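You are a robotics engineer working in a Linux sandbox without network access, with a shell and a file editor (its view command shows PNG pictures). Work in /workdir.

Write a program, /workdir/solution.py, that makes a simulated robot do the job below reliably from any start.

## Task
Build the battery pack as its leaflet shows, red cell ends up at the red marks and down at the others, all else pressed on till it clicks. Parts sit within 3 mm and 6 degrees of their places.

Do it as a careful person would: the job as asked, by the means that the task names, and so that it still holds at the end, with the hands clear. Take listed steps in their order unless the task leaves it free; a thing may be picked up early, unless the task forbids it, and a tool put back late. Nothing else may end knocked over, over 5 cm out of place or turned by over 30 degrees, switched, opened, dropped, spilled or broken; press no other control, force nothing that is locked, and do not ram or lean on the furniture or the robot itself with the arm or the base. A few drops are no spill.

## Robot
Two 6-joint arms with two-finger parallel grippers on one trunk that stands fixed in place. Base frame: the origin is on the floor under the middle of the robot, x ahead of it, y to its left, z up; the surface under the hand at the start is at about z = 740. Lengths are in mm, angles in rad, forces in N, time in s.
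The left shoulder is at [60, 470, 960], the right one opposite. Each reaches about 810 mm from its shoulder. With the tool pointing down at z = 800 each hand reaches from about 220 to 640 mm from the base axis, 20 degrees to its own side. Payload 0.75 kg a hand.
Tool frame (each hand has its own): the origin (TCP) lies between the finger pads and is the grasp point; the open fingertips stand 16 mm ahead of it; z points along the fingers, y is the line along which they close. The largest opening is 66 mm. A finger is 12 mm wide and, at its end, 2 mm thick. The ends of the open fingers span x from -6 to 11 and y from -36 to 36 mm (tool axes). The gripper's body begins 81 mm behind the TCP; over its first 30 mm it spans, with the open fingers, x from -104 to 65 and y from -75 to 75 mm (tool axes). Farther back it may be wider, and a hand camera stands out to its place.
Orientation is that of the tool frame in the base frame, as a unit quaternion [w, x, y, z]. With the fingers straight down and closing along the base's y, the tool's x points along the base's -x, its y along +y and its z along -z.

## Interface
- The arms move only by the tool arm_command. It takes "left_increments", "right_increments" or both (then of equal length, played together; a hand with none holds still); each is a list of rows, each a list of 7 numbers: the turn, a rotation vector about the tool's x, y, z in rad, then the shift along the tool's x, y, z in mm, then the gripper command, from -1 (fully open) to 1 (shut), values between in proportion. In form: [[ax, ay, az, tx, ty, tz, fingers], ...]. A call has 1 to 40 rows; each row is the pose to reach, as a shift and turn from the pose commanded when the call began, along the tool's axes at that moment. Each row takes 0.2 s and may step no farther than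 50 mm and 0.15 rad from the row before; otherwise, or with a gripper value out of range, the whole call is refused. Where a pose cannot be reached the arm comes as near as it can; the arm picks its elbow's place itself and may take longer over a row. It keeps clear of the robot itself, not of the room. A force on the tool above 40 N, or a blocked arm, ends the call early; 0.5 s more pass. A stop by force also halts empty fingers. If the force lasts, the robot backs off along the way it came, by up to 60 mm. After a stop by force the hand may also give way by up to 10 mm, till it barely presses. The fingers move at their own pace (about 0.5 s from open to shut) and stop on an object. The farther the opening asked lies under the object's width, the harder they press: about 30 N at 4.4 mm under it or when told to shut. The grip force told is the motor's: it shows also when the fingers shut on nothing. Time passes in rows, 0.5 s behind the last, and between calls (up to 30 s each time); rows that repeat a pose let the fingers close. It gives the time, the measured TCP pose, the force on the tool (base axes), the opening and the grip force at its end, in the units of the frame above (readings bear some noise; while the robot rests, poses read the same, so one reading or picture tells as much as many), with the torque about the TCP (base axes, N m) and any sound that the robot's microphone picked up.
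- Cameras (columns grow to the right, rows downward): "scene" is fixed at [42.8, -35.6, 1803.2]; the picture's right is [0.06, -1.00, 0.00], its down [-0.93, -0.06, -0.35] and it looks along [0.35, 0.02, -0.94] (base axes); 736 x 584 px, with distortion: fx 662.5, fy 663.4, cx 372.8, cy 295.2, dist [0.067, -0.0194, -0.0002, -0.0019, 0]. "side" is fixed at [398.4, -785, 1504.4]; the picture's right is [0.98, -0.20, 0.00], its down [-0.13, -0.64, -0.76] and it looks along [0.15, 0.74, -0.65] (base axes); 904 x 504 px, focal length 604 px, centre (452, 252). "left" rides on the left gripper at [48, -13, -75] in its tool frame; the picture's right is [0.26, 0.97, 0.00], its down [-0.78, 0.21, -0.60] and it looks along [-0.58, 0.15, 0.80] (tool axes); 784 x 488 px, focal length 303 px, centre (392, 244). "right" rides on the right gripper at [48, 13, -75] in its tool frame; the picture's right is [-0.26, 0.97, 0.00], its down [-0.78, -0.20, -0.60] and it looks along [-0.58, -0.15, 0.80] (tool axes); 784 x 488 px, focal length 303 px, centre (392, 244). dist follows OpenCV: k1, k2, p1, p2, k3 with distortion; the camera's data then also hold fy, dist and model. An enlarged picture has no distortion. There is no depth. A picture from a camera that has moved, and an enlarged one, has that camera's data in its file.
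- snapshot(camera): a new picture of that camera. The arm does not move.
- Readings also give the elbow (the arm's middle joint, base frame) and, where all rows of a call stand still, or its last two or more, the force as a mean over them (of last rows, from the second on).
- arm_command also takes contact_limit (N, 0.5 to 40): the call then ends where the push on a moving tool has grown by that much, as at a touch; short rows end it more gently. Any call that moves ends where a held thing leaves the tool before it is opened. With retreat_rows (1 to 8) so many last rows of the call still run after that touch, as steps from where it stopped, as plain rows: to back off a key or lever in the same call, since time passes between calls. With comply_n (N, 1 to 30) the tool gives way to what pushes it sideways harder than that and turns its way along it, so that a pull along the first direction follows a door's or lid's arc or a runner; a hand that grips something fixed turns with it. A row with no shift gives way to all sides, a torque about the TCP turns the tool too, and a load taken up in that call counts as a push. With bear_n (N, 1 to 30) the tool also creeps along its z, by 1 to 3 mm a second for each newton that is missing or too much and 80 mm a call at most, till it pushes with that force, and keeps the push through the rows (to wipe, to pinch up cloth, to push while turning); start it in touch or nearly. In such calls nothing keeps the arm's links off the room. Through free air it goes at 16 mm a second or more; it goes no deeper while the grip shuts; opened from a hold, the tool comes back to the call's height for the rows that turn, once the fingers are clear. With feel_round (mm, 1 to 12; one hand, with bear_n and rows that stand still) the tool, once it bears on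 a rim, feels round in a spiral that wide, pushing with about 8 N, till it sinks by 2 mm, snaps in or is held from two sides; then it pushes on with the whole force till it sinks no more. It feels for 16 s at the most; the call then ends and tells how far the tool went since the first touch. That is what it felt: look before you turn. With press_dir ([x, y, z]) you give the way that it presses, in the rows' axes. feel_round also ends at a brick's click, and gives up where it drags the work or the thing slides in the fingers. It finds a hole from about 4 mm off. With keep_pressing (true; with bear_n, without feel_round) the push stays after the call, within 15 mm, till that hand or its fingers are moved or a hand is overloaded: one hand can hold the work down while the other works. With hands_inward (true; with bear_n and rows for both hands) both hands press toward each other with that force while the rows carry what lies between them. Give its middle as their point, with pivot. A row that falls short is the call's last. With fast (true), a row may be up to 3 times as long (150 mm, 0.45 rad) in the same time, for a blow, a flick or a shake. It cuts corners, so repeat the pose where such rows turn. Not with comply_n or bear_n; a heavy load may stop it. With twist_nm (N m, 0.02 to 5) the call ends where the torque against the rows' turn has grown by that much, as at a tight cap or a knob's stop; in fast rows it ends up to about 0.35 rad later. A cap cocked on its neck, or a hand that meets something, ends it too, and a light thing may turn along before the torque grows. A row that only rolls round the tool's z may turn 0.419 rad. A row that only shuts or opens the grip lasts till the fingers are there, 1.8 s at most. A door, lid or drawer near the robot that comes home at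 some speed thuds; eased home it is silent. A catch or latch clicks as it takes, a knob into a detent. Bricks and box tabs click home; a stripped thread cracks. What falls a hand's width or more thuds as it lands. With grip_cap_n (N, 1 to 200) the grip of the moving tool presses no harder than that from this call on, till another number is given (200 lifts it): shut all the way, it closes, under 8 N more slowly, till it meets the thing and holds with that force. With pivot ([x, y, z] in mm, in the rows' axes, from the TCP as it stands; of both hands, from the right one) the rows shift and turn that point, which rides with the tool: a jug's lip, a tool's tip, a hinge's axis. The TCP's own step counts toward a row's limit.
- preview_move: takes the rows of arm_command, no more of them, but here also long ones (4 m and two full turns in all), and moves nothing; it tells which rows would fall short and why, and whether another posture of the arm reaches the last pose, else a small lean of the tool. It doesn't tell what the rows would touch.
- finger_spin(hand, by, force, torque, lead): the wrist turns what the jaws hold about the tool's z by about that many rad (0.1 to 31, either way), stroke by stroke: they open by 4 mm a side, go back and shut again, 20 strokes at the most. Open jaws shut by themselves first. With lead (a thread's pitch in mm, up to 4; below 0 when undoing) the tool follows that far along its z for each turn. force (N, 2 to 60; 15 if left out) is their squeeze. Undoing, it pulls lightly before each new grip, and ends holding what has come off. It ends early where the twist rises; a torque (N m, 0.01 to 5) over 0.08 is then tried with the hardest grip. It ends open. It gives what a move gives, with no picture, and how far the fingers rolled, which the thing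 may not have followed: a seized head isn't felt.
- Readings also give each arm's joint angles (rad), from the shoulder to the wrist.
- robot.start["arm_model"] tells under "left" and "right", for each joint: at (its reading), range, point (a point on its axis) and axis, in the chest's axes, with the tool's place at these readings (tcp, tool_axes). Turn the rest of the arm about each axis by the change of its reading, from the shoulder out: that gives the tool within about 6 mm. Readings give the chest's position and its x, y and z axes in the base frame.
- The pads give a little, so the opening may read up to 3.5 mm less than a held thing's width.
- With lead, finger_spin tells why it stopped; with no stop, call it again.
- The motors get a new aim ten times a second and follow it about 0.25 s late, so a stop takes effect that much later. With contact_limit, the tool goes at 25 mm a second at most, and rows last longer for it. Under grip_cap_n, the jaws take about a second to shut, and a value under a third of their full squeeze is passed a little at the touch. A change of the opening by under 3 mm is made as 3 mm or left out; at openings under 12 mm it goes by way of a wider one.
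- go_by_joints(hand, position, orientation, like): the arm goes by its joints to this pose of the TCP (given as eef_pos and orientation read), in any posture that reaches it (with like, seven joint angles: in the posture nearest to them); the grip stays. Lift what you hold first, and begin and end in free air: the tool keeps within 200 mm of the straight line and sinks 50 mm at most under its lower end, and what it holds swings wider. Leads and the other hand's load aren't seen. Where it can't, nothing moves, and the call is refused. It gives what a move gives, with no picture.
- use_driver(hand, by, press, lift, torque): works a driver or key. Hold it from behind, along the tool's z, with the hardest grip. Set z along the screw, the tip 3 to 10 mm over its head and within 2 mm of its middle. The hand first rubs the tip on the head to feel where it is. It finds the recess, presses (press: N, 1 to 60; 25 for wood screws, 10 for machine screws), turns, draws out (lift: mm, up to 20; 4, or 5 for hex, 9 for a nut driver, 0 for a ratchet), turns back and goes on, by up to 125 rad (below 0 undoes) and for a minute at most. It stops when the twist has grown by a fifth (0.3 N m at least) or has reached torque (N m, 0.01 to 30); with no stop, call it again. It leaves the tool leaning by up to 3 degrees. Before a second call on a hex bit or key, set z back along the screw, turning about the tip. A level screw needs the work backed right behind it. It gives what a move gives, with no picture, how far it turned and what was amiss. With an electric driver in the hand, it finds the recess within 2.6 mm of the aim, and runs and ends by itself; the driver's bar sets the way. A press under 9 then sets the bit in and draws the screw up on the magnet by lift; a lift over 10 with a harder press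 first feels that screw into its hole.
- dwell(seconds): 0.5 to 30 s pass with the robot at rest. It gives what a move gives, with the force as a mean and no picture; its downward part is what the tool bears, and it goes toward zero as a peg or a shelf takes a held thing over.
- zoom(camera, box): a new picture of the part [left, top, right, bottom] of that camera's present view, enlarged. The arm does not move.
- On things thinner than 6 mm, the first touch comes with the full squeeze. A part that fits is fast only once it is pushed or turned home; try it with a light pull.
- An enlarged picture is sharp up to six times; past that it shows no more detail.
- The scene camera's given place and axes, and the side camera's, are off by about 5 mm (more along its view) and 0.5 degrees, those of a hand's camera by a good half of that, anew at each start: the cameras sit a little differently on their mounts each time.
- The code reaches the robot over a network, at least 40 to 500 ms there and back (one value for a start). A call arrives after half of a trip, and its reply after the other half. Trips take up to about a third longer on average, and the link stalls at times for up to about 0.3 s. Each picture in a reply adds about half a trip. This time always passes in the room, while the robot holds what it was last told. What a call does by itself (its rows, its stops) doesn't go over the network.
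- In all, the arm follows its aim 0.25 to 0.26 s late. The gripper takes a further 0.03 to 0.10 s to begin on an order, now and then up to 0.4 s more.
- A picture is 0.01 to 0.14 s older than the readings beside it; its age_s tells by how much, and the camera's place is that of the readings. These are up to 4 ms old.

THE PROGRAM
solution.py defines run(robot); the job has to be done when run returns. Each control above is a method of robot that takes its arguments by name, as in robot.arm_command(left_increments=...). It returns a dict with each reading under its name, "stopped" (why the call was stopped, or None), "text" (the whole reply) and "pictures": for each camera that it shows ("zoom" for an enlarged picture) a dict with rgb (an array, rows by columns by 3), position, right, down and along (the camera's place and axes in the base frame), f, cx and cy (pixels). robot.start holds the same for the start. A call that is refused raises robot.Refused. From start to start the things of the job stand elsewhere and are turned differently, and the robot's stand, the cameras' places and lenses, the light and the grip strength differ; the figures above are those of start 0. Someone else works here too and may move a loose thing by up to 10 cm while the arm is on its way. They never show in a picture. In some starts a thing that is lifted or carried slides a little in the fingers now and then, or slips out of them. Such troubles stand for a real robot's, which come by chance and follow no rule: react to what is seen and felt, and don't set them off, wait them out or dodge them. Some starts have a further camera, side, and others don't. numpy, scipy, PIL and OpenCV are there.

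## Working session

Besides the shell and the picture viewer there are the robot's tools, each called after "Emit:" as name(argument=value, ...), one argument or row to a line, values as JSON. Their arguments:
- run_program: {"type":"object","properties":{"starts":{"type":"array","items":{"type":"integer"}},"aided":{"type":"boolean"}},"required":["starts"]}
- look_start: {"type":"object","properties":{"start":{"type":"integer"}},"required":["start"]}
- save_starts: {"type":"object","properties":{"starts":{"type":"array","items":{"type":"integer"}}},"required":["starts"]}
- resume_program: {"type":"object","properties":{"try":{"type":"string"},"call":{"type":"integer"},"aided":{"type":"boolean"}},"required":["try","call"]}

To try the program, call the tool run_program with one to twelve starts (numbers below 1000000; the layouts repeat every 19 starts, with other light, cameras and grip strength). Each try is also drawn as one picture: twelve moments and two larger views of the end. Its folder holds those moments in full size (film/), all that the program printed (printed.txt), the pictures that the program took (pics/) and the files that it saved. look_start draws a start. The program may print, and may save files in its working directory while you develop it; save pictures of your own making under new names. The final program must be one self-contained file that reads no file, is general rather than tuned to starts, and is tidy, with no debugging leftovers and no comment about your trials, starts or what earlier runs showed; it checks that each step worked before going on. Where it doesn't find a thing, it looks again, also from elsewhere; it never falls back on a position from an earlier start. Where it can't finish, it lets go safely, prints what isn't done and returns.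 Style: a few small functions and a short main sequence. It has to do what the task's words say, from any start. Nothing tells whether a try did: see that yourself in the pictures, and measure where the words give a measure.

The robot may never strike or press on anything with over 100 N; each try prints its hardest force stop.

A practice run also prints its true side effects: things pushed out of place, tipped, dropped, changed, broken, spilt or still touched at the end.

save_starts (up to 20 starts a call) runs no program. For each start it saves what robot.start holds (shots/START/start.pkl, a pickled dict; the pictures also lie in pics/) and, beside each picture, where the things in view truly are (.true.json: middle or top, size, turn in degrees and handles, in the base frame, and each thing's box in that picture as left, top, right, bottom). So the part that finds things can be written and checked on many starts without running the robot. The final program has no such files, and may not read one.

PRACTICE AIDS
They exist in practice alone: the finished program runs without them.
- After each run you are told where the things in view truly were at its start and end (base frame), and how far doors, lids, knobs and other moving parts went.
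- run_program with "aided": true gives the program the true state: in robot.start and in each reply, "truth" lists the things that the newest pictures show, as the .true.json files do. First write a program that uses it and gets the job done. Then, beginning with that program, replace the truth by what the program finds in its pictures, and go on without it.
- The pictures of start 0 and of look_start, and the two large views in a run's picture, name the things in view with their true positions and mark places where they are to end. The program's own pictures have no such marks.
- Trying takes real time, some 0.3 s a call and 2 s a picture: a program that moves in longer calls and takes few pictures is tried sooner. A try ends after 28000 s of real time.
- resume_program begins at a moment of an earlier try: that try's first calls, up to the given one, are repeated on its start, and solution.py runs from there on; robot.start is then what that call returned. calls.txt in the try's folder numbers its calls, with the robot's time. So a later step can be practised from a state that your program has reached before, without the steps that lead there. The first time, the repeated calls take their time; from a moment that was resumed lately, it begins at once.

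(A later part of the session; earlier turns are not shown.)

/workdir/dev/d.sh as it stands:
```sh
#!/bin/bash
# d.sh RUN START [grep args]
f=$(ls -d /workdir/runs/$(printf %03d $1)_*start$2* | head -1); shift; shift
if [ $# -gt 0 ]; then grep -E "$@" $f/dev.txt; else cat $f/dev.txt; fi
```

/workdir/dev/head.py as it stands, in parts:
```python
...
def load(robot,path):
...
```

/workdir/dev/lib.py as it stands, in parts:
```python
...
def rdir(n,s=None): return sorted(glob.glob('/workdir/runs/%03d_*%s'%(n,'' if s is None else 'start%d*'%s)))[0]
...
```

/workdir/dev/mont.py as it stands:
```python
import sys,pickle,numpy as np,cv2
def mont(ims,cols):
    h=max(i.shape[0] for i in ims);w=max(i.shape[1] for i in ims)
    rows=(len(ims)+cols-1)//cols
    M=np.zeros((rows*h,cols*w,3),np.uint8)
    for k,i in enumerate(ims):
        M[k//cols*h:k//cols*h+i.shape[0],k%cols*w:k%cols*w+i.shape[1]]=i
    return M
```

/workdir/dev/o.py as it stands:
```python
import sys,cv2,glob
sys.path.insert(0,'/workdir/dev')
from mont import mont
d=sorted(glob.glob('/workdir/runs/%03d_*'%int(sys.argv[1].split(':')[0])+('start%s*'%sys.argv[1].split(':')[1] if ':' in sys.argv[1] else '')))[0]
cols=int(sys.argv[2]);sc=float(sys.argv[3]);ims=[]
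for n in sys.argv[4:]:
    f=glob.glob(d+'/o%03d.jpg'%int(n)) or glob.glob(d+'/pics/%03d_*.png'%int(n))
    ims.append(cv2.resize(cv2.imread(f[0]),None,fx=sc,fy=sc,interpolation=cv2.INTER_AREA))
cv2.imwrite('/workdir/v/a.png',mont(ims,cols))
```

Emit:
run_program(
  starts=[32,35,50,56],
)

```text
start 32: the program ran to its end; ended at 446 s after 390 calls; force stops 0; side effects: pack fuse is still touched; picture: runs/028_start32/film.png
truly, at the start (base frame, mm): battery cell middle [556.0, 234.0, 783.0], turned -90.0 degrees; battery cell middle [556.0, 90.0, 783.0], turned -90.0 degrees; battery cell middle [400.0, 142.0, 783.0], turned -161.0 degrees; battery cell middle [496.0, 282.0, 783.0], turned -90.0 degrees; battery cell middle [537.0, 151.0, 783.0], turned 48.0 degrees; battery cell middle [457.0, 202.0, 783.0], turned -169.0 degrees; battery cell middle [556.0, 186.0, 783.0], turned -90.0 degrees; battery cell middle [421.0, 57.0, 783.0], turned 115.0 degrees; battery cell middle [556.0, 282.0, 783.0], turned -90.0 degrees; battery cell middle [460.0, 254.0, 783.0], turned -177.0 degrees; protection board middle [466.0, -220.0, 767.0], turned -90.0 degrees; blade fuse middle [311.0, -29.0, 756.0], turned 163.0 degrees; terminal block middle [599.0, 45.0, 765.0], turned -71.0 degrees; charge gauge middle [354.0, -64.0, 759.0], turned -60.0 degrees; battery lid middle [582.0, -187.0, 781.0], turned -106.0 degrees; release button middle [279.0, 18.0, 749.0], turned -156.0 degrees
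truly, at the end (base frame, mm): battery cell middle [556.0, 234.0, 783.0], turned -90.0 degrees; battery cell middle [556.0, 90.0, 783.0], turned -90.0 degrees; battery cell middle [400.0, 142.0, 783.0], turned -161.0 degrees; battery cell middle [496.0, 282.0, 783.0], turned -90.0 degrees; battery cell middle [537.0, 151.0, 783.0], turned 48.0 degrees; battery cell middle [501.0, 12.0, 787.0], turned 155.0 degrees; battery cell middle [556.0, 186.0, 783.0], turned -90.0 degrees; battery cell middle [421.0, 57.0, 783.0], turned 115.0 degrees; battery cell middle [556.0, 282.0, 783.0], turned -90.0 degrees; battery cell middle [460.0, 254.0, 783.0], turned -177.0 degrees; protection board middle [512.0, -30.0, 827.0], turned -89.0 degrees; blade fuse middle [512.0, 7.0, 855.0], turned 89.0 degrees; terminal block middle [599.0, 45.0, 765.0], turned -71.0 degrees; charge gauge middle [354.0, -64.0, 759.0], turned -55.0 degrees; battery lid middle [582.0, -187.0, 781.0], turned -106.0 degrees; release button middle [279.0, 18.0, 749.0], turned -156.0 degrees
setback: the fuse is not seen in the fingers
setback: the fuse is not seen in the fingers
setback: the fuse is not seen in the fingers
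<run_path>.Setback: too many setbacks

start 35: the program ran to its end; ended at 1144 s after 1182 calls; force stops 1, the hardest at 42 N; side effects: none; picture: runs/028_start35/film.png
truly, at the start (base frame, mm): battery cell middle [585.0, 236.0, 783.0], turned 125.0 degrees; battery cell middle [556.0, 90.0, 783.0], turned -90.0 degrees; battery cell middle [455.0, 121.0, 783.0], turned -69.0 degrees; battery cell middle [496.0, 282.0, 783.0], turned -90.0 degrees; battery cell middle [556.0, 138.0, 783.0], turned -90.0 degrees; battery cell middle [496.0, 186.0, 783.0], turned -90.0 degrees; battery cell middle [556.0, 186.0, 783.0], turned -90.0 degrees; battery cell middle [384.0, 52.0, 783.0], turned 10.0 degrees; battery cell middle [556.0, 282.0, 783.0], turned -90.0 degrees; battery cell middle [429.0, 217.0, 783.0], turned 167.0 degrees; protection board middle [466.0, -220.0, 767.0], turned -90.0 degrees; blade fuse middle [404.0, -103.0, 756.0], turned 28.0 degrees; terminal block middle [450.0, -98.0, 765.0], turned 89.0 degrees; charge gauge middle [317.0, 43.0, 759.0], turned 83.0 degrees; battery lid middle [594.0, -255.0, 781.0], turned 81.0 degrees; release button middle [303.0, 120.0, 758.0], turned 164.0 degrees
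truly, at the end (base frame, mm): battery cell middle [585.0, 236.0, 783.0], turned 125.0 degrees; battery cell middle [556.0, 90.0, 783.0], turned -90.0 degrees; battery cell middle [455.0, 121.0, 783.0], turned -69.0 degrees; battery cell middle [496.0, 282.0, 783.0], turned -90.0 degrees; battery cell middle [556.0, 138.0, 783.0], turned -90.0 degrees; battery cell middle [496.0, 185.0, 783.0], turned -89.0 degrees; battery cell middle [556.0, 186.0, 783.0], turned -90.0 degrees; battery cell middle [502.0, 15.0, 787.0], turned 37.0 degrees; battery cell middle [556.0, 282.0, 783.0], turned -90.0 degrees; battery cell middle [429.0, 217.0, 783.0], turned 167.0 degrees; protection board middle [514.0, -26.0, 827.0], turned -89.0 degrees; blade fuse middle [513.0, 7.0, 836.0], turned 93.0 degrees; terminal block middle [514.0, -26.0, 839.0], turned 91.0 degrees; charge gauge middle [515.0, -60.0, 839.0], turned -90.0 degrees; battery lid middle [513.0, -26.0, 828.0], turned -90.0 degrees; release button middle [376.0, 58.0, 758.0], turned 61.0 degrees
setback: the lid is not where it was
the lid may not be home: it is 2 degrees and 3.9 mm off
setback: the button is not in its place
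setback: no grip suits the button
setback: no grip suits the button
<run_path>.Setback: too many setbacks

start 50: the program ran to its end; ended at 1029 s after 824 calls; force stops 0; side effects: none; picture: runs/028_start50/film.png
truly, at the start (base frame, mm): battery cell middle [612.0, 217.0, 783.0], turned -18.0 degrees; battery cell middle [556.0, 90.0, 783.0], turned -90.0 degrees; battery cell middle [463.0, 149.0, 783.0], turned 34.0 degrees; battery cell middle [496.0, 282.0, 783.0], turned -90.0 degrees; battery cell middle [595.0, 116.0, 783.0], turned 28.0 degrees; battery cell middle [465.0, 199.0, 783.0], turned -16.0 degrees; battery cell middle [556.0, 186.0, 783.0], turned -90.0 degrees; battery cell middle [428.0, 89.0, 783.0], turned -177.0 degrees; battery cell middle [556.0, 282.0, 783.0], turned -90.0 degrees; battery cell middle [496.0, 234.0, 783.0], turned -90.0 degrees; protection board middle [466.0, -220.0, 767.0], turned -90.0 degrees; blade fuse middle [322.0, -62.0, 756.0], turned -90.0 degrees; terminal block middle [313.0, 26.0, 765.0], turned 151.0 degrees; charge gauge middle [616.0, 286.0, 759.0], turned 18.0 degrees; battery lid middle [540.0, -305.0, 781.0], turned 86.0 degrees; release button middle [444.0, -59.0, 758.0], turned -160.0 degrees
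truly, at the end (base frame, mm): battery cell middle [612.0, 217.0, 783.0], turned -18.0 degrees; battery cell middle [556.0, 90.0, 783.0], turned -90.0 degrees; battery cell middle [463.0, 149.0, 783.0], turned 34.0 degrees; battery cell middle [496.0, 282.0, 783.0], turned -90.0 degrees; battery cell middle [595.0, 116.0, 783.0], turned 28.0 degrees; battery cell middle [465.0, 199.0, 783.0], turned -16.0 degrees; battery cell middle [556.0, 186.0, 783.0], turned -90.0 degrees; battery cell middle [509.0, 23.0, 787.0], turned 179.0 degrees; battery cell middle [556.0, 282.0, 783.0], turned -90.0 degrees; battery cell middle [496.0, 234.0, 783.0], turned -90.0 degrees; protection board middle [518.0, -20.0, 827.0], turned -91.0 degrees; blade fuse middle [519.0, 14.0, 835.0], turned 91.0 degrees; terminal block middle [518.0, -20.0, 839.0], turned 89.0 degrees; charge gauge middle [518.0, -54.0, 838.0], turned -92.0 degrees; battery lid middle [518.0, -20.0, 825.0], turned -91.0 degrees; release button middle [519.0, 34.0, 853.0], turned -90.0 degrees

start 56: the program ran to its end; ended at 709 s after 709 calls; force stops 0; side effects: none; picture: runs/028_start56/film.png
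truly, at the start (base frame, mm): battery cell middle [598.0, 234.0, 783.0], turned 97.0 degrees; battery cell middle [556.0, 90.0, 783.0], turned -90.0 degrees; battery cell middle [496.0, 138.0, 783.0], turned -90.0 degrees; battery cell middle [496.0, 282.0, 783.0], turned -90.0 degrees; battery cell middle [595.0, 123.0, 783.0], turned 138.0 degrees; battery cell middle [496.0, 186.0, 783.0], turned -90.0 degrees; battery cell middle [556.0, 186.0, 783.0], turned -90.0 degrees; battery cell middle [424.0, 38.0, 783.0], turned 118.0 degrees; battery cell middle [556.0, 282.0, 783.0], turned -90.0 degrees; battery cell middle [432.0, 207.0, 783.0], turned -134.0 degrees; protection board middle [466.0, -220.0, 767.0], turned -90.0 degrees; blade fuse middle [366.0, -136.0, 756.0], turned -6.0 degrees; terminal block middle [329.0, 130.0, 765.0], turned 59.0 degrees; charge gauge middle [603.0, 170.0, 759.0], turned -87.0 degrees; battery lid middle [354.0, -54.0, 781.0], turned 150.0 degrees; release button middle [328.0, -146.0, 758.0], turned -108.0 degrees
truly, at the end (base frame, mm): battery cell middle [598.0, 234.0, 783.0], turned 97.0 degrees; battery cell middle [556.0, 90.0, 783.0], turned -90.0 degrees; battery cell middle [496.0, 138.0, 783.0], turned -90.0 degrees; battery cell middle [496.0, 282.0, 783.0], turned -90.0 degrees; battery cell middle [596.0, 123.0, 783.0], turned 133.0 degrees; battery cell middle [496.0, 186.0, 783.0], turned -90.0 degrees; battery cell middle [556.0, 186.0, 783.0], turned -90.0 degrees; battery cell middle [500.0, 26.0, 787.0], turned 67.0 degrees; battery cell middle [556.0, 282.0, 783.0], turned -90.0 degrees; battery cell middle [432.0, 207.0, 783.0], turned -134.0 degrees; protection board middle [511.0, -15.0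, 827.0], turned -90.0 degrees; blade fuse middle [511.0, 19.0, 835.0], turned 90.0 degrees; terminal block middle [511.0, -15.0, 839.0], turned -90.0 degrees; charge gauge middle [511.0, -57.0, 838.0], turned -91.0 degrees; battery lid middle [354.0, -54.0, 781.0], turned 150.0 degrees; release button middle [328.0, -146.0, 758.0], turned -108.0 degrees
setback: the gauge is not in its place
setback: the gauge is not in the fingers
setback: the gauge is not in the fingers
<run_path>.Setback: too many setbacks
```

```bash
cd /workdir/dev; bash d.sh 28 50 -v "locate|^[0-9]+ [0-9]+s    lower" | cut -c1-250
```

```text
81 119s CALIBRATED [-0.6  0.  -0.3  1.3  1.3  3.3  0.1 -0.2 -0.2 -1.   1.   1.3] [ 0.4 -0.1  0.3 -0.4 -0.4 -2.4 -0.5 -0.  -0.1  0.9 -0.6  3.1] [  0.    0.  -89.4] [510.  -28.8 751. ]
98 119s STOCK holder [  0.    0.  -89.4] [510.  -28.8 751. ] li[ 543 -305  781] bo[ 467 -220  768] ce[609 220 784] ce[593 118 784] ce[462 200 784] ce[493 236 784] ce[461 150 784] ce[426  89 784] ce[553 285 784] ce[554 188 784] ce[555  92 784] ce[492 
118 174s TAKEN cell right final 6.9 w 18.4 16.8 lean37 head76 camup tiltY-0 [426.  89. 784.] -> lean37 head76 camup tiltY-0 [499.  13. 788.] tip [-0.  -2.5 17.4]
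125 181s   sight q0.66 part [-0.2 -0.2 -1.1  0.8 -0.3  0.4] pack [ 0.  -0.6 -0.2  0.3 -0.2  0.5] [125, 124]
130 187s   sight q0.74 part [ 0.2  0.3 -0.5 -0.3 -0.3 -0.8] pack [-0.1  0.2  0.3 -0.3  0.1 -0.8] [130, 129]
150 213s   sight q0.70 part [0.3 0.6 0.2 1.6 0.9 0.9] pack [ 0.1 -0.1 -0.5  1.1  0.3 -0. ] [150, 149]
150 213s   inspect 0.7 deg 1.0 mm [ 0.  -0.7  0.7] [-0.  -0.5  0.9]
150 213s BUILT 1 cell
172 243s TAKEN board right final 7.0 w 21 20.4 lean29 head91 camup tiltY-0 [ 467. -220.  762.] -> lean30 head90 camup tiltY0 [511. -28. 821.] tip [-2.4  0.   6.8]
181 255s   sight q0.73 part [ 0.2  1.4 -0.   0.5  0.6  0.4] pack [ 0.1  0.1  0.3 -0.4  0.1  0.5] [181, 177, 180]
205 280s    heard  snap
210 282s    press 15 None [513.5 -38.3 841.6] [513.5 -38.1 841.3] [513.6 -38.  841.2] [513.5 -38.  840.3] [513.3 -37.9 840.6]
216 290s   sight q0.75 part [-0.  -0.3  0.2  1.2  1.7  0. ] pack [-0.2  0.1  0.   1.9  1.7  0.2] [216, 215]
216 290s   inspect 0.5 deg 0.9 mm [0.4 0.2 0.1] [ 0.  -0.8 -0.2]
216 290s BUILT 2 board
238 322s TAKEN fuse right final 5.2 w 19.0 17.9 lean30 head-1 camdn tiltY-0 [323. -64. 756.] -> lean60 head1 camup tiltY0 [512.   7. 833.] tip [-0.  -0.4  7.2]
238 322s refused go_by_joints it found no way there; nothing moved
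245 332s   sight q0.75 part [ 1.1 -4.6  1.7  1.6 -0.6  1.5] pack [-0.1  0.2  0.1 -1.2 -0.1  0.2] [246, 245]
251 340s   sight q0.72 part [ 0.   0.8  0.6 -0.   0.2  0.1] pack [ 0.1  0.2  0.1 -0.2  0.2  0.2] [252, 251]
273 360s    heard  snap
278 363s    press 15 None [499.5   4.6 850.7] [499.6   4.9 850.5] [499.3   4.9 848.6] [499.    5.  844.6] [498.7   5.  844.7]
284 370s   sight q0.61 part [1.3 0.2 2.4 1.1 0.9 0.9] pack [-0.  -0.1 -0.2  1.1  0.9  0.1] [285, 284]
284 370s   inspect 1.4 deg 0.9 mm [-0.3  1.3  2.6] [-0.1 -0.   0.9]
284 370s BUILT 3 fuse
305 401s TAKEN terminal block right final 6.5 w 30 28.8 lean29 head151 camdn tiltY-0 [311.  25. 759.] -> lean30 head91 camdn tiltY0 [512. -26. 833.] tip [-1.8  0.   6.1]
313 410s   sight q0.77 part [-0.3  0.3  0.1  0.5 -0.1  0.4] pack [ 0.1 -0.3  0.2  0.1 -0.1 -0.7] [314, 313]
317 415s   sight q0.77 part [ 0.1  0.2  0.1 -0.2  0.  -0.5] pack [0.  0.  0.  0.2 0.1 0. ] [318, 317]
339 436s    heard  snap
344 439s    press 15 None [515.4 -29.8 861.6] [515.7 -29.5 860.9] [515.2 -29.5 859.4] [514.7 -29.6 856.5] [514.2 -30.1 856.3]
350 446s   sight q0.78 part [ 0.2  0.6 -0.2  0.6  1.1  1.9] pack [ 0.1 -0.2 -0.3  0.5  1.1 -0.2] [351, 350]
350 446s   inspect 0.8 deg 2.1 mm [-0.8  0.1  0.1] [-0.1  0.2  2. ]
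381 480s    press 16 None [515.7 -28.  872.5] [515.9 -28.  872.3] [515.8 -28.9 872.1] [515.6 -29.  871.9] [515.  -28.7 871.7] [514.9 -28.6 871.5] [514.8 -28.3 871.4] [514.7 -28.2 871.9]
384 485s   PUSHED right lean30 head14 camdn tiltY-0
388 489s   sight q0.82 part [ 0.1  0.2  0.2 -0.4 -0.6  1.3] pack [-0.1  0.3 -0.1 -0.8 -1.   0. ] [389, 388]
388 489s   inspect 0.3 deg 1.3 mm [0.1 0.2 0.3] [-0.3  0.2  1.3]
388 489s BUILT 4 terminal block
406 518s TAKEN gauge left relay 4.4 w 24 23.0 lean0 head-158 camside tiltY-0 [617. 292. 759.] -> lean1 head-150 camside tiltY-0 [367.  83. 759.] tip [ 5.1 -0.  11.2]
428 546s LAID gauge [362.8  79.7 759. ]
449 575s TAKEN gauge right final 6.4 w 24 22.8 lean23 head30 camup tiltY-0 [368.  83. 759.] -> lean67 head90 camdn tiltY-0 [513. -60. 833.] tip [-3.9  0.   6.8]
456 584s   sight q0.62 part [-0.4  0.   0.4  0.8 -0.5  0.1] pack [ 0.  -0.4  0.1  1.   1.4 -0.3] [457, 456]
462 590s   sight q0.72 part [ 0.7  0.1 -0.3 -0.2 -0.6 -0.5] pack [ 0.3 -0.   0.1 -0.6 -0.6  0.1] [463, 462]
483 610s    heard  snap
488 612s    press 15 None [517.  -68.5 856.9] [517.1 -68.4 856.8] [516.9 -68.3 856.3] [516.5 -68.3 851.1] [516.5 -68.2 851.3]
494 620s   sight q0.73 part [-0.1  0.2 -0.7  1.7  0.4  0.5] pack [-0.4  0.2  0.2  0.4  0.3  0.8] [495, 494]
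494 620s   inspect 0.3 deg 1.1 mm [ 0.   0.2 -0.8] [ 0.2  1.  -0.5]
494 620s BUILT 5 gauge
515 651s TAKEN lid right final 6.5 w 54 53.1 lean29 head-94 camup tiltY0 [ 543. -305.  751.] -> lean29 head91 camup tiltY-0 [513. -25. 795.] tip [-4.  -0.  41.6]
515 651s refused go_by_joints it found no way there; nothing moved
517 654s refused go_by_joints it found no way there; nothing moved
527 668s   sight q0.67 part [-0.1 -0.4 -1.   0.3 -1.2 -0.6] pack [ 0.3 -0.1 -0.1  1.1  1.5 -1.1] [530, 526, 529]
534 679s   sight q0.49 part [-0.6  0.1  0.2  0.1 -0.1  0.3] pack [-0.4  0.   0.1 -0.2 -0.9 -0.8] [537, 533, 536]
552 699s    heard  snap
557 701s    press 9 None [517.3 -30.4 850.3] [517.4 -30.7 849.2] [517.5 -30.5 849.3]
563 710s   sight q0.60 part [ 0.   0.4 -0.4  1.9  1.1  1.6] pack [0.5 0.4 0.1 1.5 1.3 1.1] [566, 565]
563 710s   inspect 0.5 deg 0.6 mm [-0.  -0.5 -0.6] [0.1 0.2 0.5]
563 710s BUILT 6 lid
584 742s TAKEN button right relay 3.3 w 22 20.9 lean15 head23 camdn tiltY0 [443. -60. 758.] -> lean15 head150 camdn tiltY-0 [ 398. -124.  758.] tip [-4.4  0.   4.2]
607 774s LAID button [ 399.3 -123.6  758. ]
626 800s TAKEN button right final 5.3 w 22 20.9 lean45 head-30 camdn tiltY-0 [ 400. -124.  758.] -> lean45 head91 camup tiltY0 [515.  31. 852.] tip [-2.8 -0.   4.8]
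633 809s   sight q0.66 part [-2.2 -1.3 -0.2  0.6 -0.4  1.5] pack [-0.2  0.  -0.4  0.4  0.1  0.5] [636, 635]
654 830s    heard  snap
659 833s    press 12 None [519.6  19.5 865.8] [519.7  19.7 865.6] [519.6  20.1 865. ] [520.1  20.2 865.1]
665 841s   sight q0.51 part [-0.5 -0.7 -0.2 -1.   0.7  3.2] pack [ 0.   0.1 -1.2  0.7  0.6  0.5] [668, 667]
665 841s   inspect 1.0 deg 4.0 mm [ 0.9 -0.5  1. ] [-0.1 -3.   2.7]
701 880s    press 16 None [512.4  34.  875.9] [512.4  34.2 875.6] [512.5  34.2 875.4] [512.4  34.3 875.2] [512.5  34.4 875.1] [512.5  34.5 875. ] [512.6  34.6 874.9] [512.3  34.  876.8]
704 885s   PUSHED left lean21 head-61 camup tiltY1
708 889s   sight q0.75 part [ 0.1 -0.5  1.6 -1.1  0.9 -0.5] pack [ 0.1 -0.   0.3 -1.2  1.5 -1.2] [711, 710]
708 889s   inspect 0.5 deg 0.9 mm [0.5 0.  1.3] [0.5 0.5 0.5]
708 889s BUILT 7 button
730 922s TAKEN button right final 4.0 w 22 20.9 lean22 head117 camdn tiltY-0 [387.  17. 758.] -> lean68 head90 camup tiltY-0 [515. -74. 852.] tip [-1.4 -0.   5.6]
730 922s refused go_by_joints it found no way there; nothing moved
738 934s   sight q0.69 part [-0.3 -1.7 -2.8  0.4  0.5 -0.3] pack [-0.  -0.5 -0.2  0.7  0.8  1.2] [742, 741]
745 942s   sight q0.68 part [ 0.1 -1.  -0.9  0.2 -0.  -0.1] pack [ 0.  -0.2 -0.1 -0.5 -0.2  0.1] [749, 748]
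766 963s    heard  snap
771 965s    press 12 None [518.4 -93.4 863.9] [518.5 -93.3 863.7] [518.5 -93.3 862.8] [518.5 -93.1 863. ]
777 973s   sight q0.59 part [-1.8  0.2 -1.1  0.2  1.4 -0.3] pack [ 0.1  0.2  0.7  1.1  1.5 -1.9] [781, 780]
777 973s   inspect 1.9 deg 2.5 mm [ 0.   1.9 -1.7] [0.  1.7 1.8]
809 1010s    press 16 None [516.9 -75.2 879.4] [517.  -75.2 879.3] [517.3 -75.1 879.1] [517.2 -75.1 879.1] [517.2 -75.2 879. ] [517.3 -75.2 878.9] [517.1 -75.3 878.9] [517.  -75.1 879.6]
812 1015s   PUSHED right lean22 head0 camdn tiltY0
816 1019s   sight q0.67 part [-2.5  0.4 -1.8  0.7 -1.2  1.2] pack [-0.2  0.8 -0.6 -0.5 -0.7  1.2] [820, 819]
816 1019s   inspect 2.3 deg 1.1 mm [-0.4  2.3 -1.3] [-0.8 -0.8 -0.1]
816 1019s BUILT 8 button
```

```bash
cd /workdir/dev; bash d.sh 28 32 -v "locate" | cut -c1-200 | tail -32; echo; bash d.sh 28 56 -v "locate|^[0-9]+ [0-9]+s    lower" | cut -c1-230 | tail -42
```

```text
262 315s LAID fuse [349.9  78.  756.1]
281 318s STOCK holder [ -0.1   0.2 -89. ] [505.  -26.4 751. ] li[ 577 -183  778] te[591  48 765] fu[349  76 756] ga[348 -62 759] bu[ 504 -289  758] bu[274  16 748]
288 337s    lower 3 [-0.1  0.2  0.5] [  0.5  -0.9 -27.1] [-1.1, 1.1, 2.7]
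297 345s    lower 8 [-0.2  0.3  0.7] [ 0.2 -0.7  0.7] [-1.0, 3.8, 2.7]
300 350s TAKEN fuse left final 5.6 w 19.0 17.9 lean38 head-0 camdn tiltY0 [352.  76. 756.] -> lean52 head1 camup tiltY-0 [504.   8. 833.] tip [-0.  -0.4  6.2]
300 350s refused go_by_joints it found no way there; nothing moved
307 359s   sight q0.34 part [-1.7 -4.9 -0.1 -0.8 -1.3  2.9] pack [-0.  -0.1 -0.  -0.  -0.9  0. ] [309, 308]
312 364s   sight q0.30 part [-0.8 -4.8  0.1 -1.  -1.5  3.3] pack [ 0.   0.   0.1  0.1  0.8 -0.4] [314, 310, 313]
312 364s insert SETBACK the fuse is not seen in the fingers
312 364s fit SETBACK the fuse is not seen in the fingers
316 371s refused go_by_joints it found no way there; nothing moved
332 389s    lower 12 [0.6 0.7 1.1] [-1.3  2.4 -2.9] [-4.9, 4.5, 11.1]
336 395s LAID fuse [399.2   5.7 756.1]
356 400s STOCK holder [ -0.1   0.2 -89. ] [505.1 -26.6 750.6] li[ 577 -183  778] te[591  48 765] fu[401   4 756] ga[348 -62 759] bu[ 504 -289  758] bu[274  16 748]
363 419s    lower 3 [0.5 0.1 0.1] [  0.    0.2 -27.2] [1.2, -2.9, 2.7]
372 427s    lower 8 [0.1 0.2 0.3] [-0.2  0.1  0. ] [-1.5, 2.5, 4.2]
375 432s TAKEN fuse left final 5.7 w 19.0 17.9 lean30 head-1 camup tiltY-0 [404.   4. 756.] -> lean60 head1 camdn tiltY0 [504.   7. 833.] tip [-0.  -0.4  6.2]
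382 440s   sight q0.43 part [-1.2 -4.2 -1.   2.8 -0.6  1. ] pack [-0.2 -0.1 -0.1  0.2  0.8 -0.3] [385, 384]
387 445s   sight q0.34 part [-0.6 -4.2 -1.2  3.  -0.6  1. ] pack [ 0.1  0.   0.1 -0.   0.  -0. ] [390, 386, 389]
387 445s insert SETBACK the fuse is not seen in the fingers
387 445s fit SETBACK the fuse is not seen in the fingers
387 445s Traceback (most recent call last):
  File "solution.py", line 1614, in run
    try: dev_main(robot)
         ~~~~~~~~^^^^^^^
  File "solution.py", line 1677, in dev_main
    for kind,seat in STEPS: job.persist(3,job.fit,kind,seat)
                            ~~~~~~~~~~~^^^^^^^^^^^^^^^^^^^^^
  File "solution.py", line 1554, in persist
    raise Setback("too many setbacks")
<run_path>.Setback: too many setbacks


417 436s   sight q0.71 part [-0.9  0.   0.3  0.5 -0.2  0.2] pack [-0.3 -0.  -0.1  0.3 -0.3 -0.1] [417, 416]
439 450s    heard  snap
444 452s    press 18 None [514.8 -17.4 861.2] [514.9 -17.4 861.2] [514.9 -17.4 861.1] [514.9 -17.5 859.4] [514.4 -17.3 855.5] [514.2 -17.4 855.7]
450 459s   sight q0.76 part [ 0.5  0.  -0.  -0.6 -0.4  0.9] pack [ 0.4 -0.1  0.   0.  -0.1 -0.1] [450, 449]
450 459s   inspect 0.2 deg 1.1 mm [-0.2  0.1 -0. ] [-0.  -0.6  1. ]
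450 459s BUILT 4 terminal block
470 484s TAKEN gauge left relay 2.0 w 30 27.3 lean9 head-14 camside tiltY-1 [603. 169. 759.] -> lean8 head180 camside tiltY0 [362.  62. 759.] tip [ 5.7 -2.1  6. ]
470 484s refused go_by_joints it found no way there; nothing moved
470 484s refused go_by_joints it found no way there; nothing moved
493 512s LAID gauge [363.  54. 759.]
515 537s TAKEN gauge right final 6.3 w 24 23.1 lean16 head90 camup tiltY0 [363.  60. 759.] -> lean74 head91 camdn tiltY-0 [512. -58. 833.] tip [ 4.9 -0.   8.1]
515 537s refused go_by_joints it found no way there; nothing moved
523 548s   sight q0.52 part [-1.  -0.3 -2.9  0.5 -0.4 -0.2] pack [-0.1 -0.1  0.4  0.2 -0.   0.6] [526, 525]
529 553s   sight q0.55 part [-0.2 -0.3  1.8  0.3  1.4  0.5] pack [-0.3  0.1  0.1  0.4  0.8 -0.5] [532, 531]
566 575s    press 21 None [523.8 -76.  855.6] [524.  -76.  855.6] [524.1 -76.  855.5] [524.1 -76.  855.4] [524.3 -76.1 855.2] [524.4 -76.2 855.1] [524.  -76.  855.5]
572 581s   sight q0.44 part [-0.6  0.1 -1.7 -1.1  1.2 -0.3] pack [ 0.  -0.1 -0.2 -0.4  9.4 -0.2] [575, 574]
572 581s   inspect 0.7 deg 8.2 mm [ 0.2  0.7 -1.5] [-8.2  0.7 -0.2]
604 609s    press 16 None [515.3 -58.9 871.6] [515.5 -58.9 871.2] [515.6 -59.1 871.1] [515.7 -59.1 871.1] [515.7 -59.2 871. ] [515.6 -59.3 871. ] [515.6 -59.4 870.9] [515.  -59.  871.5]
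607 613s   PUSHED right lean22 head59 camdn tiltY-0
611 617s   sight q0.25 part [-10.3  -0.1  -1.7  -0.3  -1.   -0.8] pack [-0.1  0.2 -0.3 -1.2 -1.3  0.9] [614, 613]
619 626s   sight q0.18 part [ 1.4 -0.2 -1.4  0.8  0.4  5.3] pack [ 0.3 -0.1  0.2  0.3  0.2  0.3] [622, 618, 621]
621 630s inspect SETBACK the gauge is not in its place
621 630s confirm SETBACK the gauge is not in its place
621 630s insert SETBACK the gauge is not in its place
621 630s fit SETBACK the gauge is not in its place
642 636s STOCK holder [  0.1  -0.  -89.1] [510.8 -14.7 752.1] li[354 -53 781] ga[308 299 765] bu[ 565 -232  758] bu[ 329 -146  758]
665 670s take SETBACK the gauge is not in the fingers
665 670s fit SETBACK the gauge is not in the fingers
687 678s STOCK holder [  0.1  -0.  -89.1] [510.8 -14.7 752.1] li[354 -53 781] ga[308 299 765] bu[ 565 -232  758] bu[ 329 -146  758]
706 709s take SETBACK the gauge is not in the fingers
706 709s fit SETBACK the gauge is not in the fingers
706 709s Traceback (most recent call last):
  File "solution.py", line 1614, in run
    try: dev_main(robot)
         ~~~~~~~~^^^^^^^
  File "solution.py", line 1677, in dev_main
    for kind,seat in STEPS: job.persist(3,job.fit,kind,seat)
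                            ~~~~~~~~~~~^^^^^^^^^^^^^^^^^^^^^
  File "solution.py", line 1554, in persist
    raise Setback("too many setbacks")
<run_path>.Setback: too many setbacks
```

```bash
cd /workdir/dev; bash d.sh 28 35 -v "locate|^[0-9]+ [0-9]+s    lower|refused" | cut -c1-215 | grep -vE "sight q0.[6-9]" | tail -n +4 | head -70; python o.py 28:32 4 .5 309 308 310 313 385 384; cp ../v/a.png ../v/b.png;  python o.py 28:56 4 .5 526 525 532 531 575 574 614 613
```

```text
134 164s   inspect 0.3 deg 0.7 mm [ 0.  -0.3 -1.5] [-0.1  0.1  0.6]
134 164s BUILT 1 cell
153 186s TAKEN board right final 7.0 w 21 20.5 lean30 head90 camup tiltY0 [ 467. -224.  764.] -> lean30 head90 camup tiltY0 [509. -34. 821.] tip [-2.8  0.   6.3]
183 213s    heard  snap
188 214s    press 12 None [515.2 -40.3 846.7] [515.3 -40.2 846.7] [515.1 -40.4 845.7] [515.  -40.4 846. ]
194 220s   inspect 0.2 deg 0.7 mm [-0.1 -0.1 -0. ] [-0.3 -0.2  0.5]
194 220s BUILT 2 board
214 246s TAKEN fuse right final 4.6 w 19.0 18.0 lean44 head118 camdn tiltY-0 [ 404. -105.  756.] -> lean45 head1 camup tiltY-0 [511.   2. 833.] tip [ 0.  -0.1  6.7]
257 276s    heard  snap
262 278s    press 21 None [499.   -1.6 851.9] [499.1  -1.6 851.4] [499.1  -1.6 850.8] [498.7  -1.5 849.4] [498.7  -1.8 848.6] [498.1  -2.  846.6] [498.1  -1.9 846.2]
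268 284s   inspect 2.3 deg 0.8 mm [-1.5 -1.7  1.9] [-0.4  0.3  0.4]
268 284s BUILT 3 fuse
289 311s TAKEN terminal block right final 7.0 w 30 29.0 lean30 head89 camup tiltY1 [ 451. -102.  760.] -> lean30 head91 camup tiltY0 [511. -32. 833.] tip [2.3 0.  4.9]
322 335s    heard  snap
327 337s    press 15 None [518.9 -39.1 862.5] [518.4 -39.5 860.4] [518.3 -39.6 860.2] [517.9 -39.3 856.5] [517.3 -39.5 856.7]
333 343s   inspect 0.6 deg 0.6 mm [-0.5 -0.4  0. ] [ 0.1 -0.3  0.5]
333 343s BUILT 4 terminal block
355 369s TAKEN gauge right final 6.6 w 24 23.0 lean22 head109 camup tiltY-0 [315.  45. 759.] -> lean67 head91 camdn tiltY-0 [514. -65. 833.] tip [ 5.5 -0.   7.4]
388 397s    heard  snap
393 398s    press 12 None [525.5 -77.  862.8] [525.5 -76.9 861.6] [525.2 -76.7 857.8] [525.3 -76.6 857.9]
399 404s   inspect 1.2 deg 0.8 mm [ 0.1 -1.2 -0.8] [ 0.1 -0.5  0.6]
399 404s BUILT 5 gauge
404 414s take SETBACK the lid is not where it was
404 414s fit SETBACK the lid is not where it was
419 418s STOCK holder [ -0.3  -0.1 -89. ] [512.9 -30.9 751.3] li[ 571 -192  782] bu[303 118 758] bu[329 -60 758]
435 443s TAKEN lid right relay 5.0 w 54 53.2 lean15 head82 camup tiltY0 [ 571. -192.  752.] -> lean14 head120 camup tiltY-0 [ 542. -256.  751.] tip [ 0.5  0.  40.9]
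456 464s LAID lid [ 543.3 -256.   781.1]
475 484s TAKEN lid right final 7.0 w 54 53.5 lean37 head-60 camdn tiltY0 [ 543. -256.  751.] -> lean37 head91 camdn tiltY0 [513. -31. 795.] tip [-2.9  0.  42. ]
526 525s    press 21 None [518.6 -30.4 860.5] [518.5 -30.4 860.4] [518.5 -30.4 860.2] [518.4 -30.4 860.1] [518.3 -30.4 860.1] [518.3 -30.4 860. ] [518.4 -30.1 860.4]
532 531s   sight q0.33 part [ 0.1 -0.9  0.3  0.7  1.7  1.8] pack [-0.2 -0.   0.3 -0.8  3.4  0.7] [532, 531]
539 538s   inspect 2.3 deg 2.6 mm [ 1.  -2.  -0.2] [0.2 1.8 2.1]
568 562s    press 16 None [509.4   3.1 868.5] [509.5   3.2 868.3] [509.8   3.1 868.1] [509.9   3.2 868. ] [510.    3.2 867.9] [510.1   3.4 867.7] [510.3   3.5 867.6] [509.9   3.2 868.3]
571 566s   PUSHED left lean40 head-76 camdn tiltY-1
575 570s   inspect 2.0 deg 3.7 mm [ 0.4 -2.  -0.6] [0.  0.3 3.6]
603 595s    press 16 None [508.3  -8.7 868.6] [508.4  -8.6 868.3] [508.7  -8.6 868. ] [508.8  -8.6 867.8] [509.   -8.5 867.6] [508.8  -8.7 867.5] [508.7  -8.8 867.4] [507.8  -9.  868.6]
606 599s   PUSHED right lean30 head30 camup tiltY0
610 602s   inspect 2.3 deg 2.8 mm [ 1.2 -2.  -0.8] [0.3 1.2 2.6]
641 629s    press 16 None [510.2   1.9 868.1] [510.1   2.  868.2] [509.6   2.3 868.2] [509.4   2.6 868.2] [509.3   2.8 868.1] [509.6   2.9 867.9] [509.5   3.1 867.8] [509.2   2.7 868.6]
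644 633s   PUSHED left lean40 head-76 camdn tiltY-0
648 636s   sight q0.55 part [-1.3 -0.9 -0.9 -0.  -0.7  2.7] pack [ 0.3  0.1 -0.3  0.6 -1.5 -1. ] [648, 647]
648 636s   inspect 1.9 deg 3.9 mm [ 1.  -1.6 -0.6] [-0.2 -0.1  3.7]
648 636s BUILT 6 lid
669 660s TAKEN button left final 5.5 w 22 21.0 lean31 head-89 camdn tiltY-0 [329. -61. 758.] -> lean60 head-89 camup tiltY0 [512.  23. 852.] tip [ 1.  -0.   5.3]
676 669s   sight q0.58 part [ 8.1 -0.3  0.8 -1.1 -0.4  1. ] pack [-1.  -1.1  1.5  2.1  3.1  3.2] [677, 676]
709 690s !! stopped arm_command stopped in row 1 (left hand): the force on the tool passed its limit at 42 N (the readings are from after the stop); the commanded pose is now the measured one 
711 690s    press 15 None [508.5  40.7 866.6] [508.7  40.8 866.3] [508.9  40.9 866.2] [509.   40.9 866. ] [508.8  40.6 866.9]
721 698s   sight q0.59 part [4.1 0.1 0.5 0.  1.6 1.3] pack [-0.1  1.2 -1.  -7.  -0.5  1.5] [722, 721]
745 710s    press 21 None [516.3  45.2 882.5] [515.9  45.7 881.4] [515.7  46.3 880.4] [516.4  46.9 879.6] [516.2  47.3 878.7] [516.5  47.3 879. ] [523.1  41.2 906.4]
752 717s   sight q0.49 part [-3.1 -0.7 -0.7 -0.9 12.2 -8. ] pack [ 1.2 -1.  -0.9  1.6  2.2 -1.3] [753, 749, 752]
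794 744s    press 24 None [510.5  34.3 866.7] [510.4  34.4 866.6] [510.4  34.6 866.4] [510.3  34.9 866. ] [510.3  35.  865.9] [509.5  38.  859.5] [509.8  38.2 859.1] [510.4  37.6 859.2]
795 746s    heard  thud
800 752s   sight q0.31 part [ -0.8  -0.4  -0.5  -3.4   1.2 -10.5] pack [-2.   0.  -0.3  2.8 -3.7  0.4] [801, 800]
807 759s   sight q0.33 part [-4.9 -0.8 -0.9 -8.3  2.3 -9.1] pack [-0.  -0.  -0.1 -2.   0.   0. ] [808, 804, 807]
809 763s inspect SETBACK the button is not in its place
809 763s confirm SETBACK the button is not in its place
809 763s insert SETBACK the button is not in its place
809 763s fit SETBACK the button is not in its place
826 769s STOCK holder [ -0.4  -1.9 -90.2] [514.  -30.4 753.1] bu[303 118 758] bu[537  54 758]
845 797s TAKEN button left relay -2.0 w 22 21.0 lean1 head-74 camside tiltY-0 [303. 118. 758.] -> lean0 head30 camside tiltY0 [374.  56. 758.] tip [5.4 0.  2.8]
867 821s LAID button [373.8  55.4 758. ]
887 842s TAKEN button left relay -2.0 w 17 16.0 lean0 head-60 camside tiltY-0 [373.  55. 758.] -> lean0 head-90 camside tiltY-0 [374.  56. 758.] tip [-5.8  0.5  0.5]
909 865s LAID button [375.1  55.  758. ]
931 888s TAKEN button left relay -2.0 w 22 21.0 lean0 head0 camside tiltY-0 [375.  55. 758.] -> lean0 head0 camside tiltY-0 [374.  56. 758.] tip [-7.9  0.   3.2]
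953 911s LAID button [374.7  55.8 758. ]
972 930s TAKEN button left relay -2.0 w 22 21.0 lean0 head0 camside tiltY-0 [374.  56. 758.] -> lean0 head0 camside tiltY-0 [374.  56. 758.] tip [ 5.4 -0.   3.9]
995 954s LAID button [375.   55.3 758. ]
995 954s fit SETBACK no grip suits the button
1010 958s STOCK holder [ -0.4  -1.9 -90.2] [514.  -30.4 753.1] bu[375  55 758] bu[537  54 758]
1030 986s TAKEN button left relay -2.0 w 17 16.0 lean0 head-56 camside tiltY0 [374.  55. 758.] -> lean0 head-90 camside tiltY0 [374.  56. 758.] tip [-6.1 -0.4  0.5]
1053 1010s LAID button [374.4  55.8 758. ]
```

View /workdir/v/b.png

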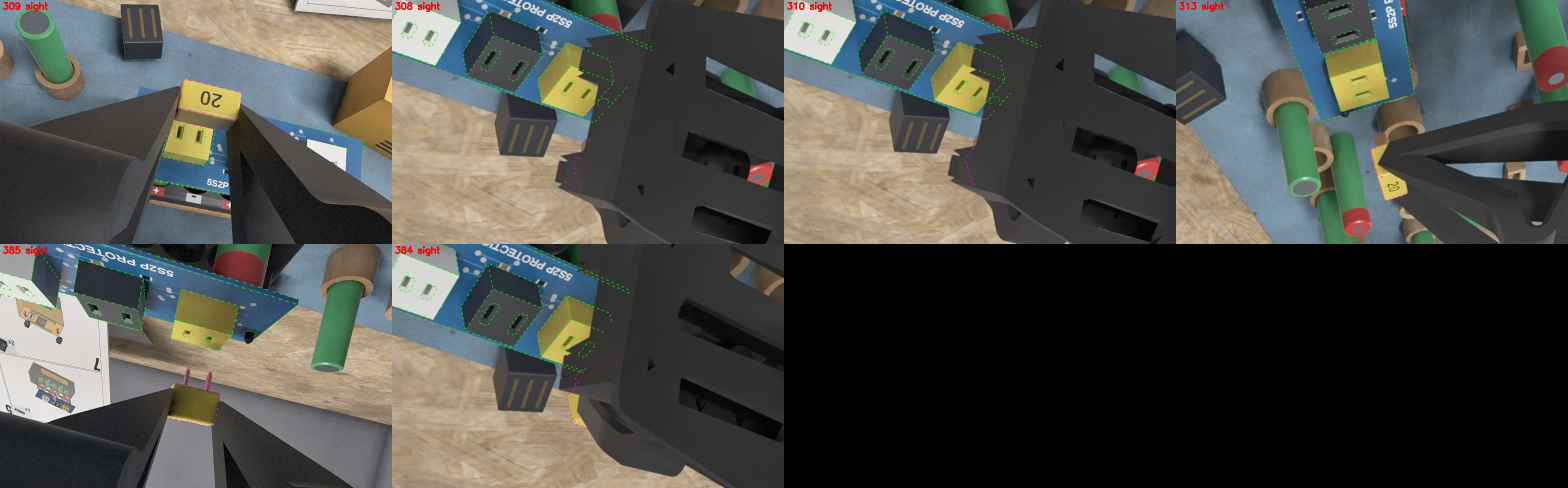

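View /workdir/v/a.png

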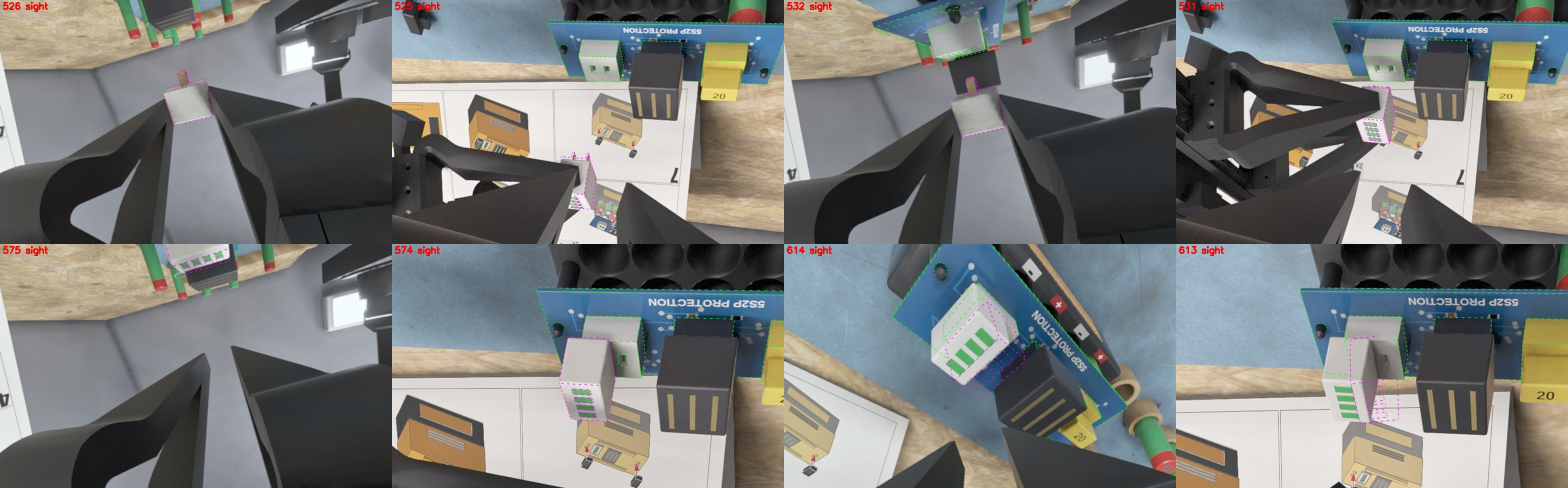

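```bash
cd /workdir/dev; cat > r8.py <<'E'
from sg import *
for s in map(int,sys.argv[2].split(',')):
    d=rdir(int(sys.argv[1]),s);line=''
    for f in sorted(glob.glob(d+'/press*.pkl'),key=lambda f:int(f.split('press')[1][:-4])):
        P=pickle.load(open(f,'rb'))
        if P['tag']=='start': print(line);line='%d m%d n%d %s '%(s,P['views'][0][0],P['n'],'G' if P['grip'] is not None else 'P');c=P['clicks']
        line+='(%.0f %.0f %.0f)%s'%(*P['F'],'*'*(P['clicks']>c));c=P['clicks']
    print(line)
E
python r8.py 28 35,50,56; awk '$1>=529 && $1<=548' ../runs/028_start56/sink.txt; awk '$1>=495 && $1<=508' ../runs/028_start35/sink.txt; python o.py 28:35 4 .5 532 531 539 538 575 574 648 647
```

```text
35 m175 n1 G (2 -0 9)(-8 -8 14)(-5 -5 17)(1 -0 20)*(-9 -6 6)
35 m240 n2 G (-2 -1 6)(-0 -0 10)(-3 -5 14)(-2 -4 14)(1 -2 17)(7 9 21)(6 6 21)*(-2 -1 4)
35 m311 n3 G (3 0 10)(-8 -5 12)(2 1 16)(2 2 17)(4 5 20)*(-9 -4 4)
35 m380 n4 G (-5 -3 7)(-7 -4 12)(-10 -6 18)(0 0 16)*(2 0 4)
35 m504 n5 G (0 -0 8)(-7 -6 13)(6 3 17)(0 -1 20)(9 7 24)(-6 -3 25)(-6 -5 29)(-3 -3 8)
35 m552 n5 P (-7 6 3)(-0 1 7)(3 -2 12)(-3 3 15)(-3 2 19)(-1 1 22)(-1 1 26)(7 -7 32)(5 -4 6)
35 m587 n5 P (-3 -3 3)(-6 -6 5)(-3 -2 10)(3 3 16)(-1 -1 18)(10 11 25)(9 9 28)(2 2 30)(3 5 4)
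35 m625 n5 P (4 -2 5)(7 -6 10)(7 -6 13)(4 -4 15)(0 -3 19)(1 -1 22)(11 -8 29)(4 -3 32)(-4 3 4)
35 m696 n6 G (-5 1 21)(-2 1 26)(-0 -3 30)(4 -4 34)(1 -3 37)(-2 1 2)
35 m724 n6 G (-8 5 14)(-9 5 20)(-5 5 24)(-5 4 28)(1 2 34)(-2 3 39)(-4 1 7)(3 -2 -5)
35 m770 n6 G (-8 7 13)(2 1 16)(3 -1 18)(-5 2 21)(-6 4 24)(4 -1 27)(6 -3 27)(10 -3 33)(-4 4 7)

50 m194 n1 G (-2 -3 8)(-10 -8 13)(-4 -4 16)(3 1 22)(3 1 26)*(-9 -6 6)
50 m263 n2 G (-4 -5 8)(-6 -8 12)(-1 1 16)(2 4 19)(4 5 20)*(1 1 4)
50 m329 n3 G (6 2 12)(-5 -4 9)(4 3 18)(6 5 19)(4 5 18)*(-8 -5 2)
50 m366 n3 P (1 1 3)(3 4 8)(6 6 14)(3 2 16)(2 0 19)(-1 -3 20)(2 3 27)(0 -0 28)(-2 -3 4)
50 m473 n4 G (-6 -5 12)(-6 -5 15)(-5 -3 19)(-2 -2 22)(-2 0 21)*(-6 -2 6)
50 m550 n5 G (2 1 12)(-8 -6 12)(-10 -7 16)*(1 0 10)
50 m649 n6 G (-7 -6 9)(-4 -4 12)(-0 -1 16)(-4 -2 19)*(6 3 9)
50 m688 n6 P (3 -2 4)(-1 1 4)(-7 7 8)(4 -2 13)(-1 -1 16)(-1 1 21)(9 -8 27)(1 -1 30)(-1 1 3)
50 m762 n7 G (-8 -5 11)(-8 -4 14)(-2 -2 17)(1 -0 20)*(2 -2 7)
50 m797 n7 P (1 -0 5)(-3 -3 8)(-6 -6 11)(4 4 19)(-0 -0 22)(1 1 24)(4 3 30)(7 6 33)(-2 -0 5)

56 m195 n1 G (1 -0 10)(0 -1 14)(0 -2 18)(-1 -2 23)*(-3 -3 10)
56 m257 n2 G (-1 -0 7)(0 4 11)(2 5 13)(1 -0 16)(0 -1 18)*(-2 -5 4)
56 m292 n2 P (-0 0 5)(4 -3 9)(2 -1 12)(4 -3 17)(3 -4 19)(11 -8 26)(2 -2 26)(10 -8 31)(-6 7 3)
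56 m327 n2 P (2 -1 2)(4 -3 6)(5 -4 10)(-0 -1 11)(-4 5 16)(8 -6 23)(3 -2 27)(7 -5 30)(-8 7 0)
56 m363 n2 P (2 -2 3)(7 -5 11)(6 -5 12)(6 -5 15)(10 -9 20)(11 -10 24)(6 -5 28)(3 -4 30)(-10 9 2)
56 m425 n3 G (-6 5 8)(5 -2 12)(-1 2 15)(2 -2 18)(1 -2 20)(2 -3 21)*(1 -1 4)
56 m547 n4 G (-9 -5 3)(-8 -4 9)(-0 -2 10)(-3 -0 15)(2 0 18)(4 2 22)(1 0 26)(-5 -2 4)
56 m591 n4 P (2 2 3)(3 3 6)(5 4 12)(5 3 17)(-0 0 19)(-4 -3 22)(-5 -4 25)(-2 -1 29)(-7 -6 2)
530 [-0.6  1.8  1.3] [  0.2   0.1 -19.3] drop 3.8 R F [-6.7, -2.6, 3.1] 
531 [-0.2  0.5  1.8] [  0.8   0.8 -15.9] drop 2.6 R F [-7.2, -3.7, 2.7] 
532 [0.  0.2 1.8] [  0.9   1.3 -11. ] drop 0.0  F [-4.7, -2.9, 2.4] 
533 [-0.3  0.2  2.2] [ -0.5   0.7 -12.5] drop 0.0  F [-6.8, -3.1, 3.5] 
534 [-0.6  0.3  2.2] [ -0.4   0.3 -13.1] drop 2.0 R F [-1.9, -1.7, 2.3] 
535 [-0.6  0.8  2. ] [ -0.8   0.3 -13.2] drop 2.0 R F [-8.8, -4.0, 2.9] 
536 [0.2 0.5 1.7] [  0.3   0.9 -11.1] drop 0.0  F [-6.1, -3.7, 2.9] 
537 [0.2 0.7 1.5] [  0.3   0.8 -11.1] drop 0.0  F [-0.4, -0.9, 1.3] 
538 [-0.5  0.9  1.9] [ -1.1  -0.4 -12.8] drop 2.0  F [-2.1, -1.8, 3.0] 
539 [-0.5  1.   1.9] [ -0.2  -1.5 -13. ] drop 2.0  F [-4.0, -1.6, 3.6] 
540 [0. 0. 0.] [ 0.   0.  -8.2] drop 2.0  F [-6.7, -4.2, 5.2] 
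541 [0. 0. 0.] [ 0.   0.  -7.2] drop 2.0  F [-7.4, -2.8, 5.0] 
542 [0. 0. 0.] [ 0.   0.  -6.4] drop 2.0  F [-6.5, -2.6, 2.9] 
543 [0. 0. 0.] [ 0.   0.  -1.7] drop 1.7  F [-8.7, -4.6, 3.0] 
495 [ 0.1 -0.2  0.2] [  0.9  -0.4 -37.4] drop 2.5  F [-3.6, -2.9, 1.8] 
496 [ 0.1 -0.4  0.1] [  1.3  -0.6 -33.5] drop 0.0  F [-11.7, -8.7, -1.2] 
497 [ 0.5 -0.4  0.4] [ -0.3   0.2 -31.3] drop 2.0  F [2.0, 0.9, 3.1] 
498 [0. 0. 0.] [  0.    0.  -29.5] drop 2.0  F [1.3, 1.0, 1.5] 
499 [0. 0. 0.] [  0.    0.  -27.4] drop 18.3  F [1.1, 0.9, 1.8] 
500 [0. 0. 0.] [  0.    0.  -10.1] drop 6.7  F [1.4, 0.4, 3.2] 
501 [0. 0. 0.] [ 0.   0.  -4.2] drop 2.8  F [5.2, 2.1, 6.4] 
502 [0. 0. 0.] [ 0.   0.  -3.7] drop 2.5  F [-5.9, -5.5, 6.8] 
503 [0. 0. 0.] [ 0.   0.  -3.6] drop 2.4  F [0.3, -0.5, 7.9] 
```

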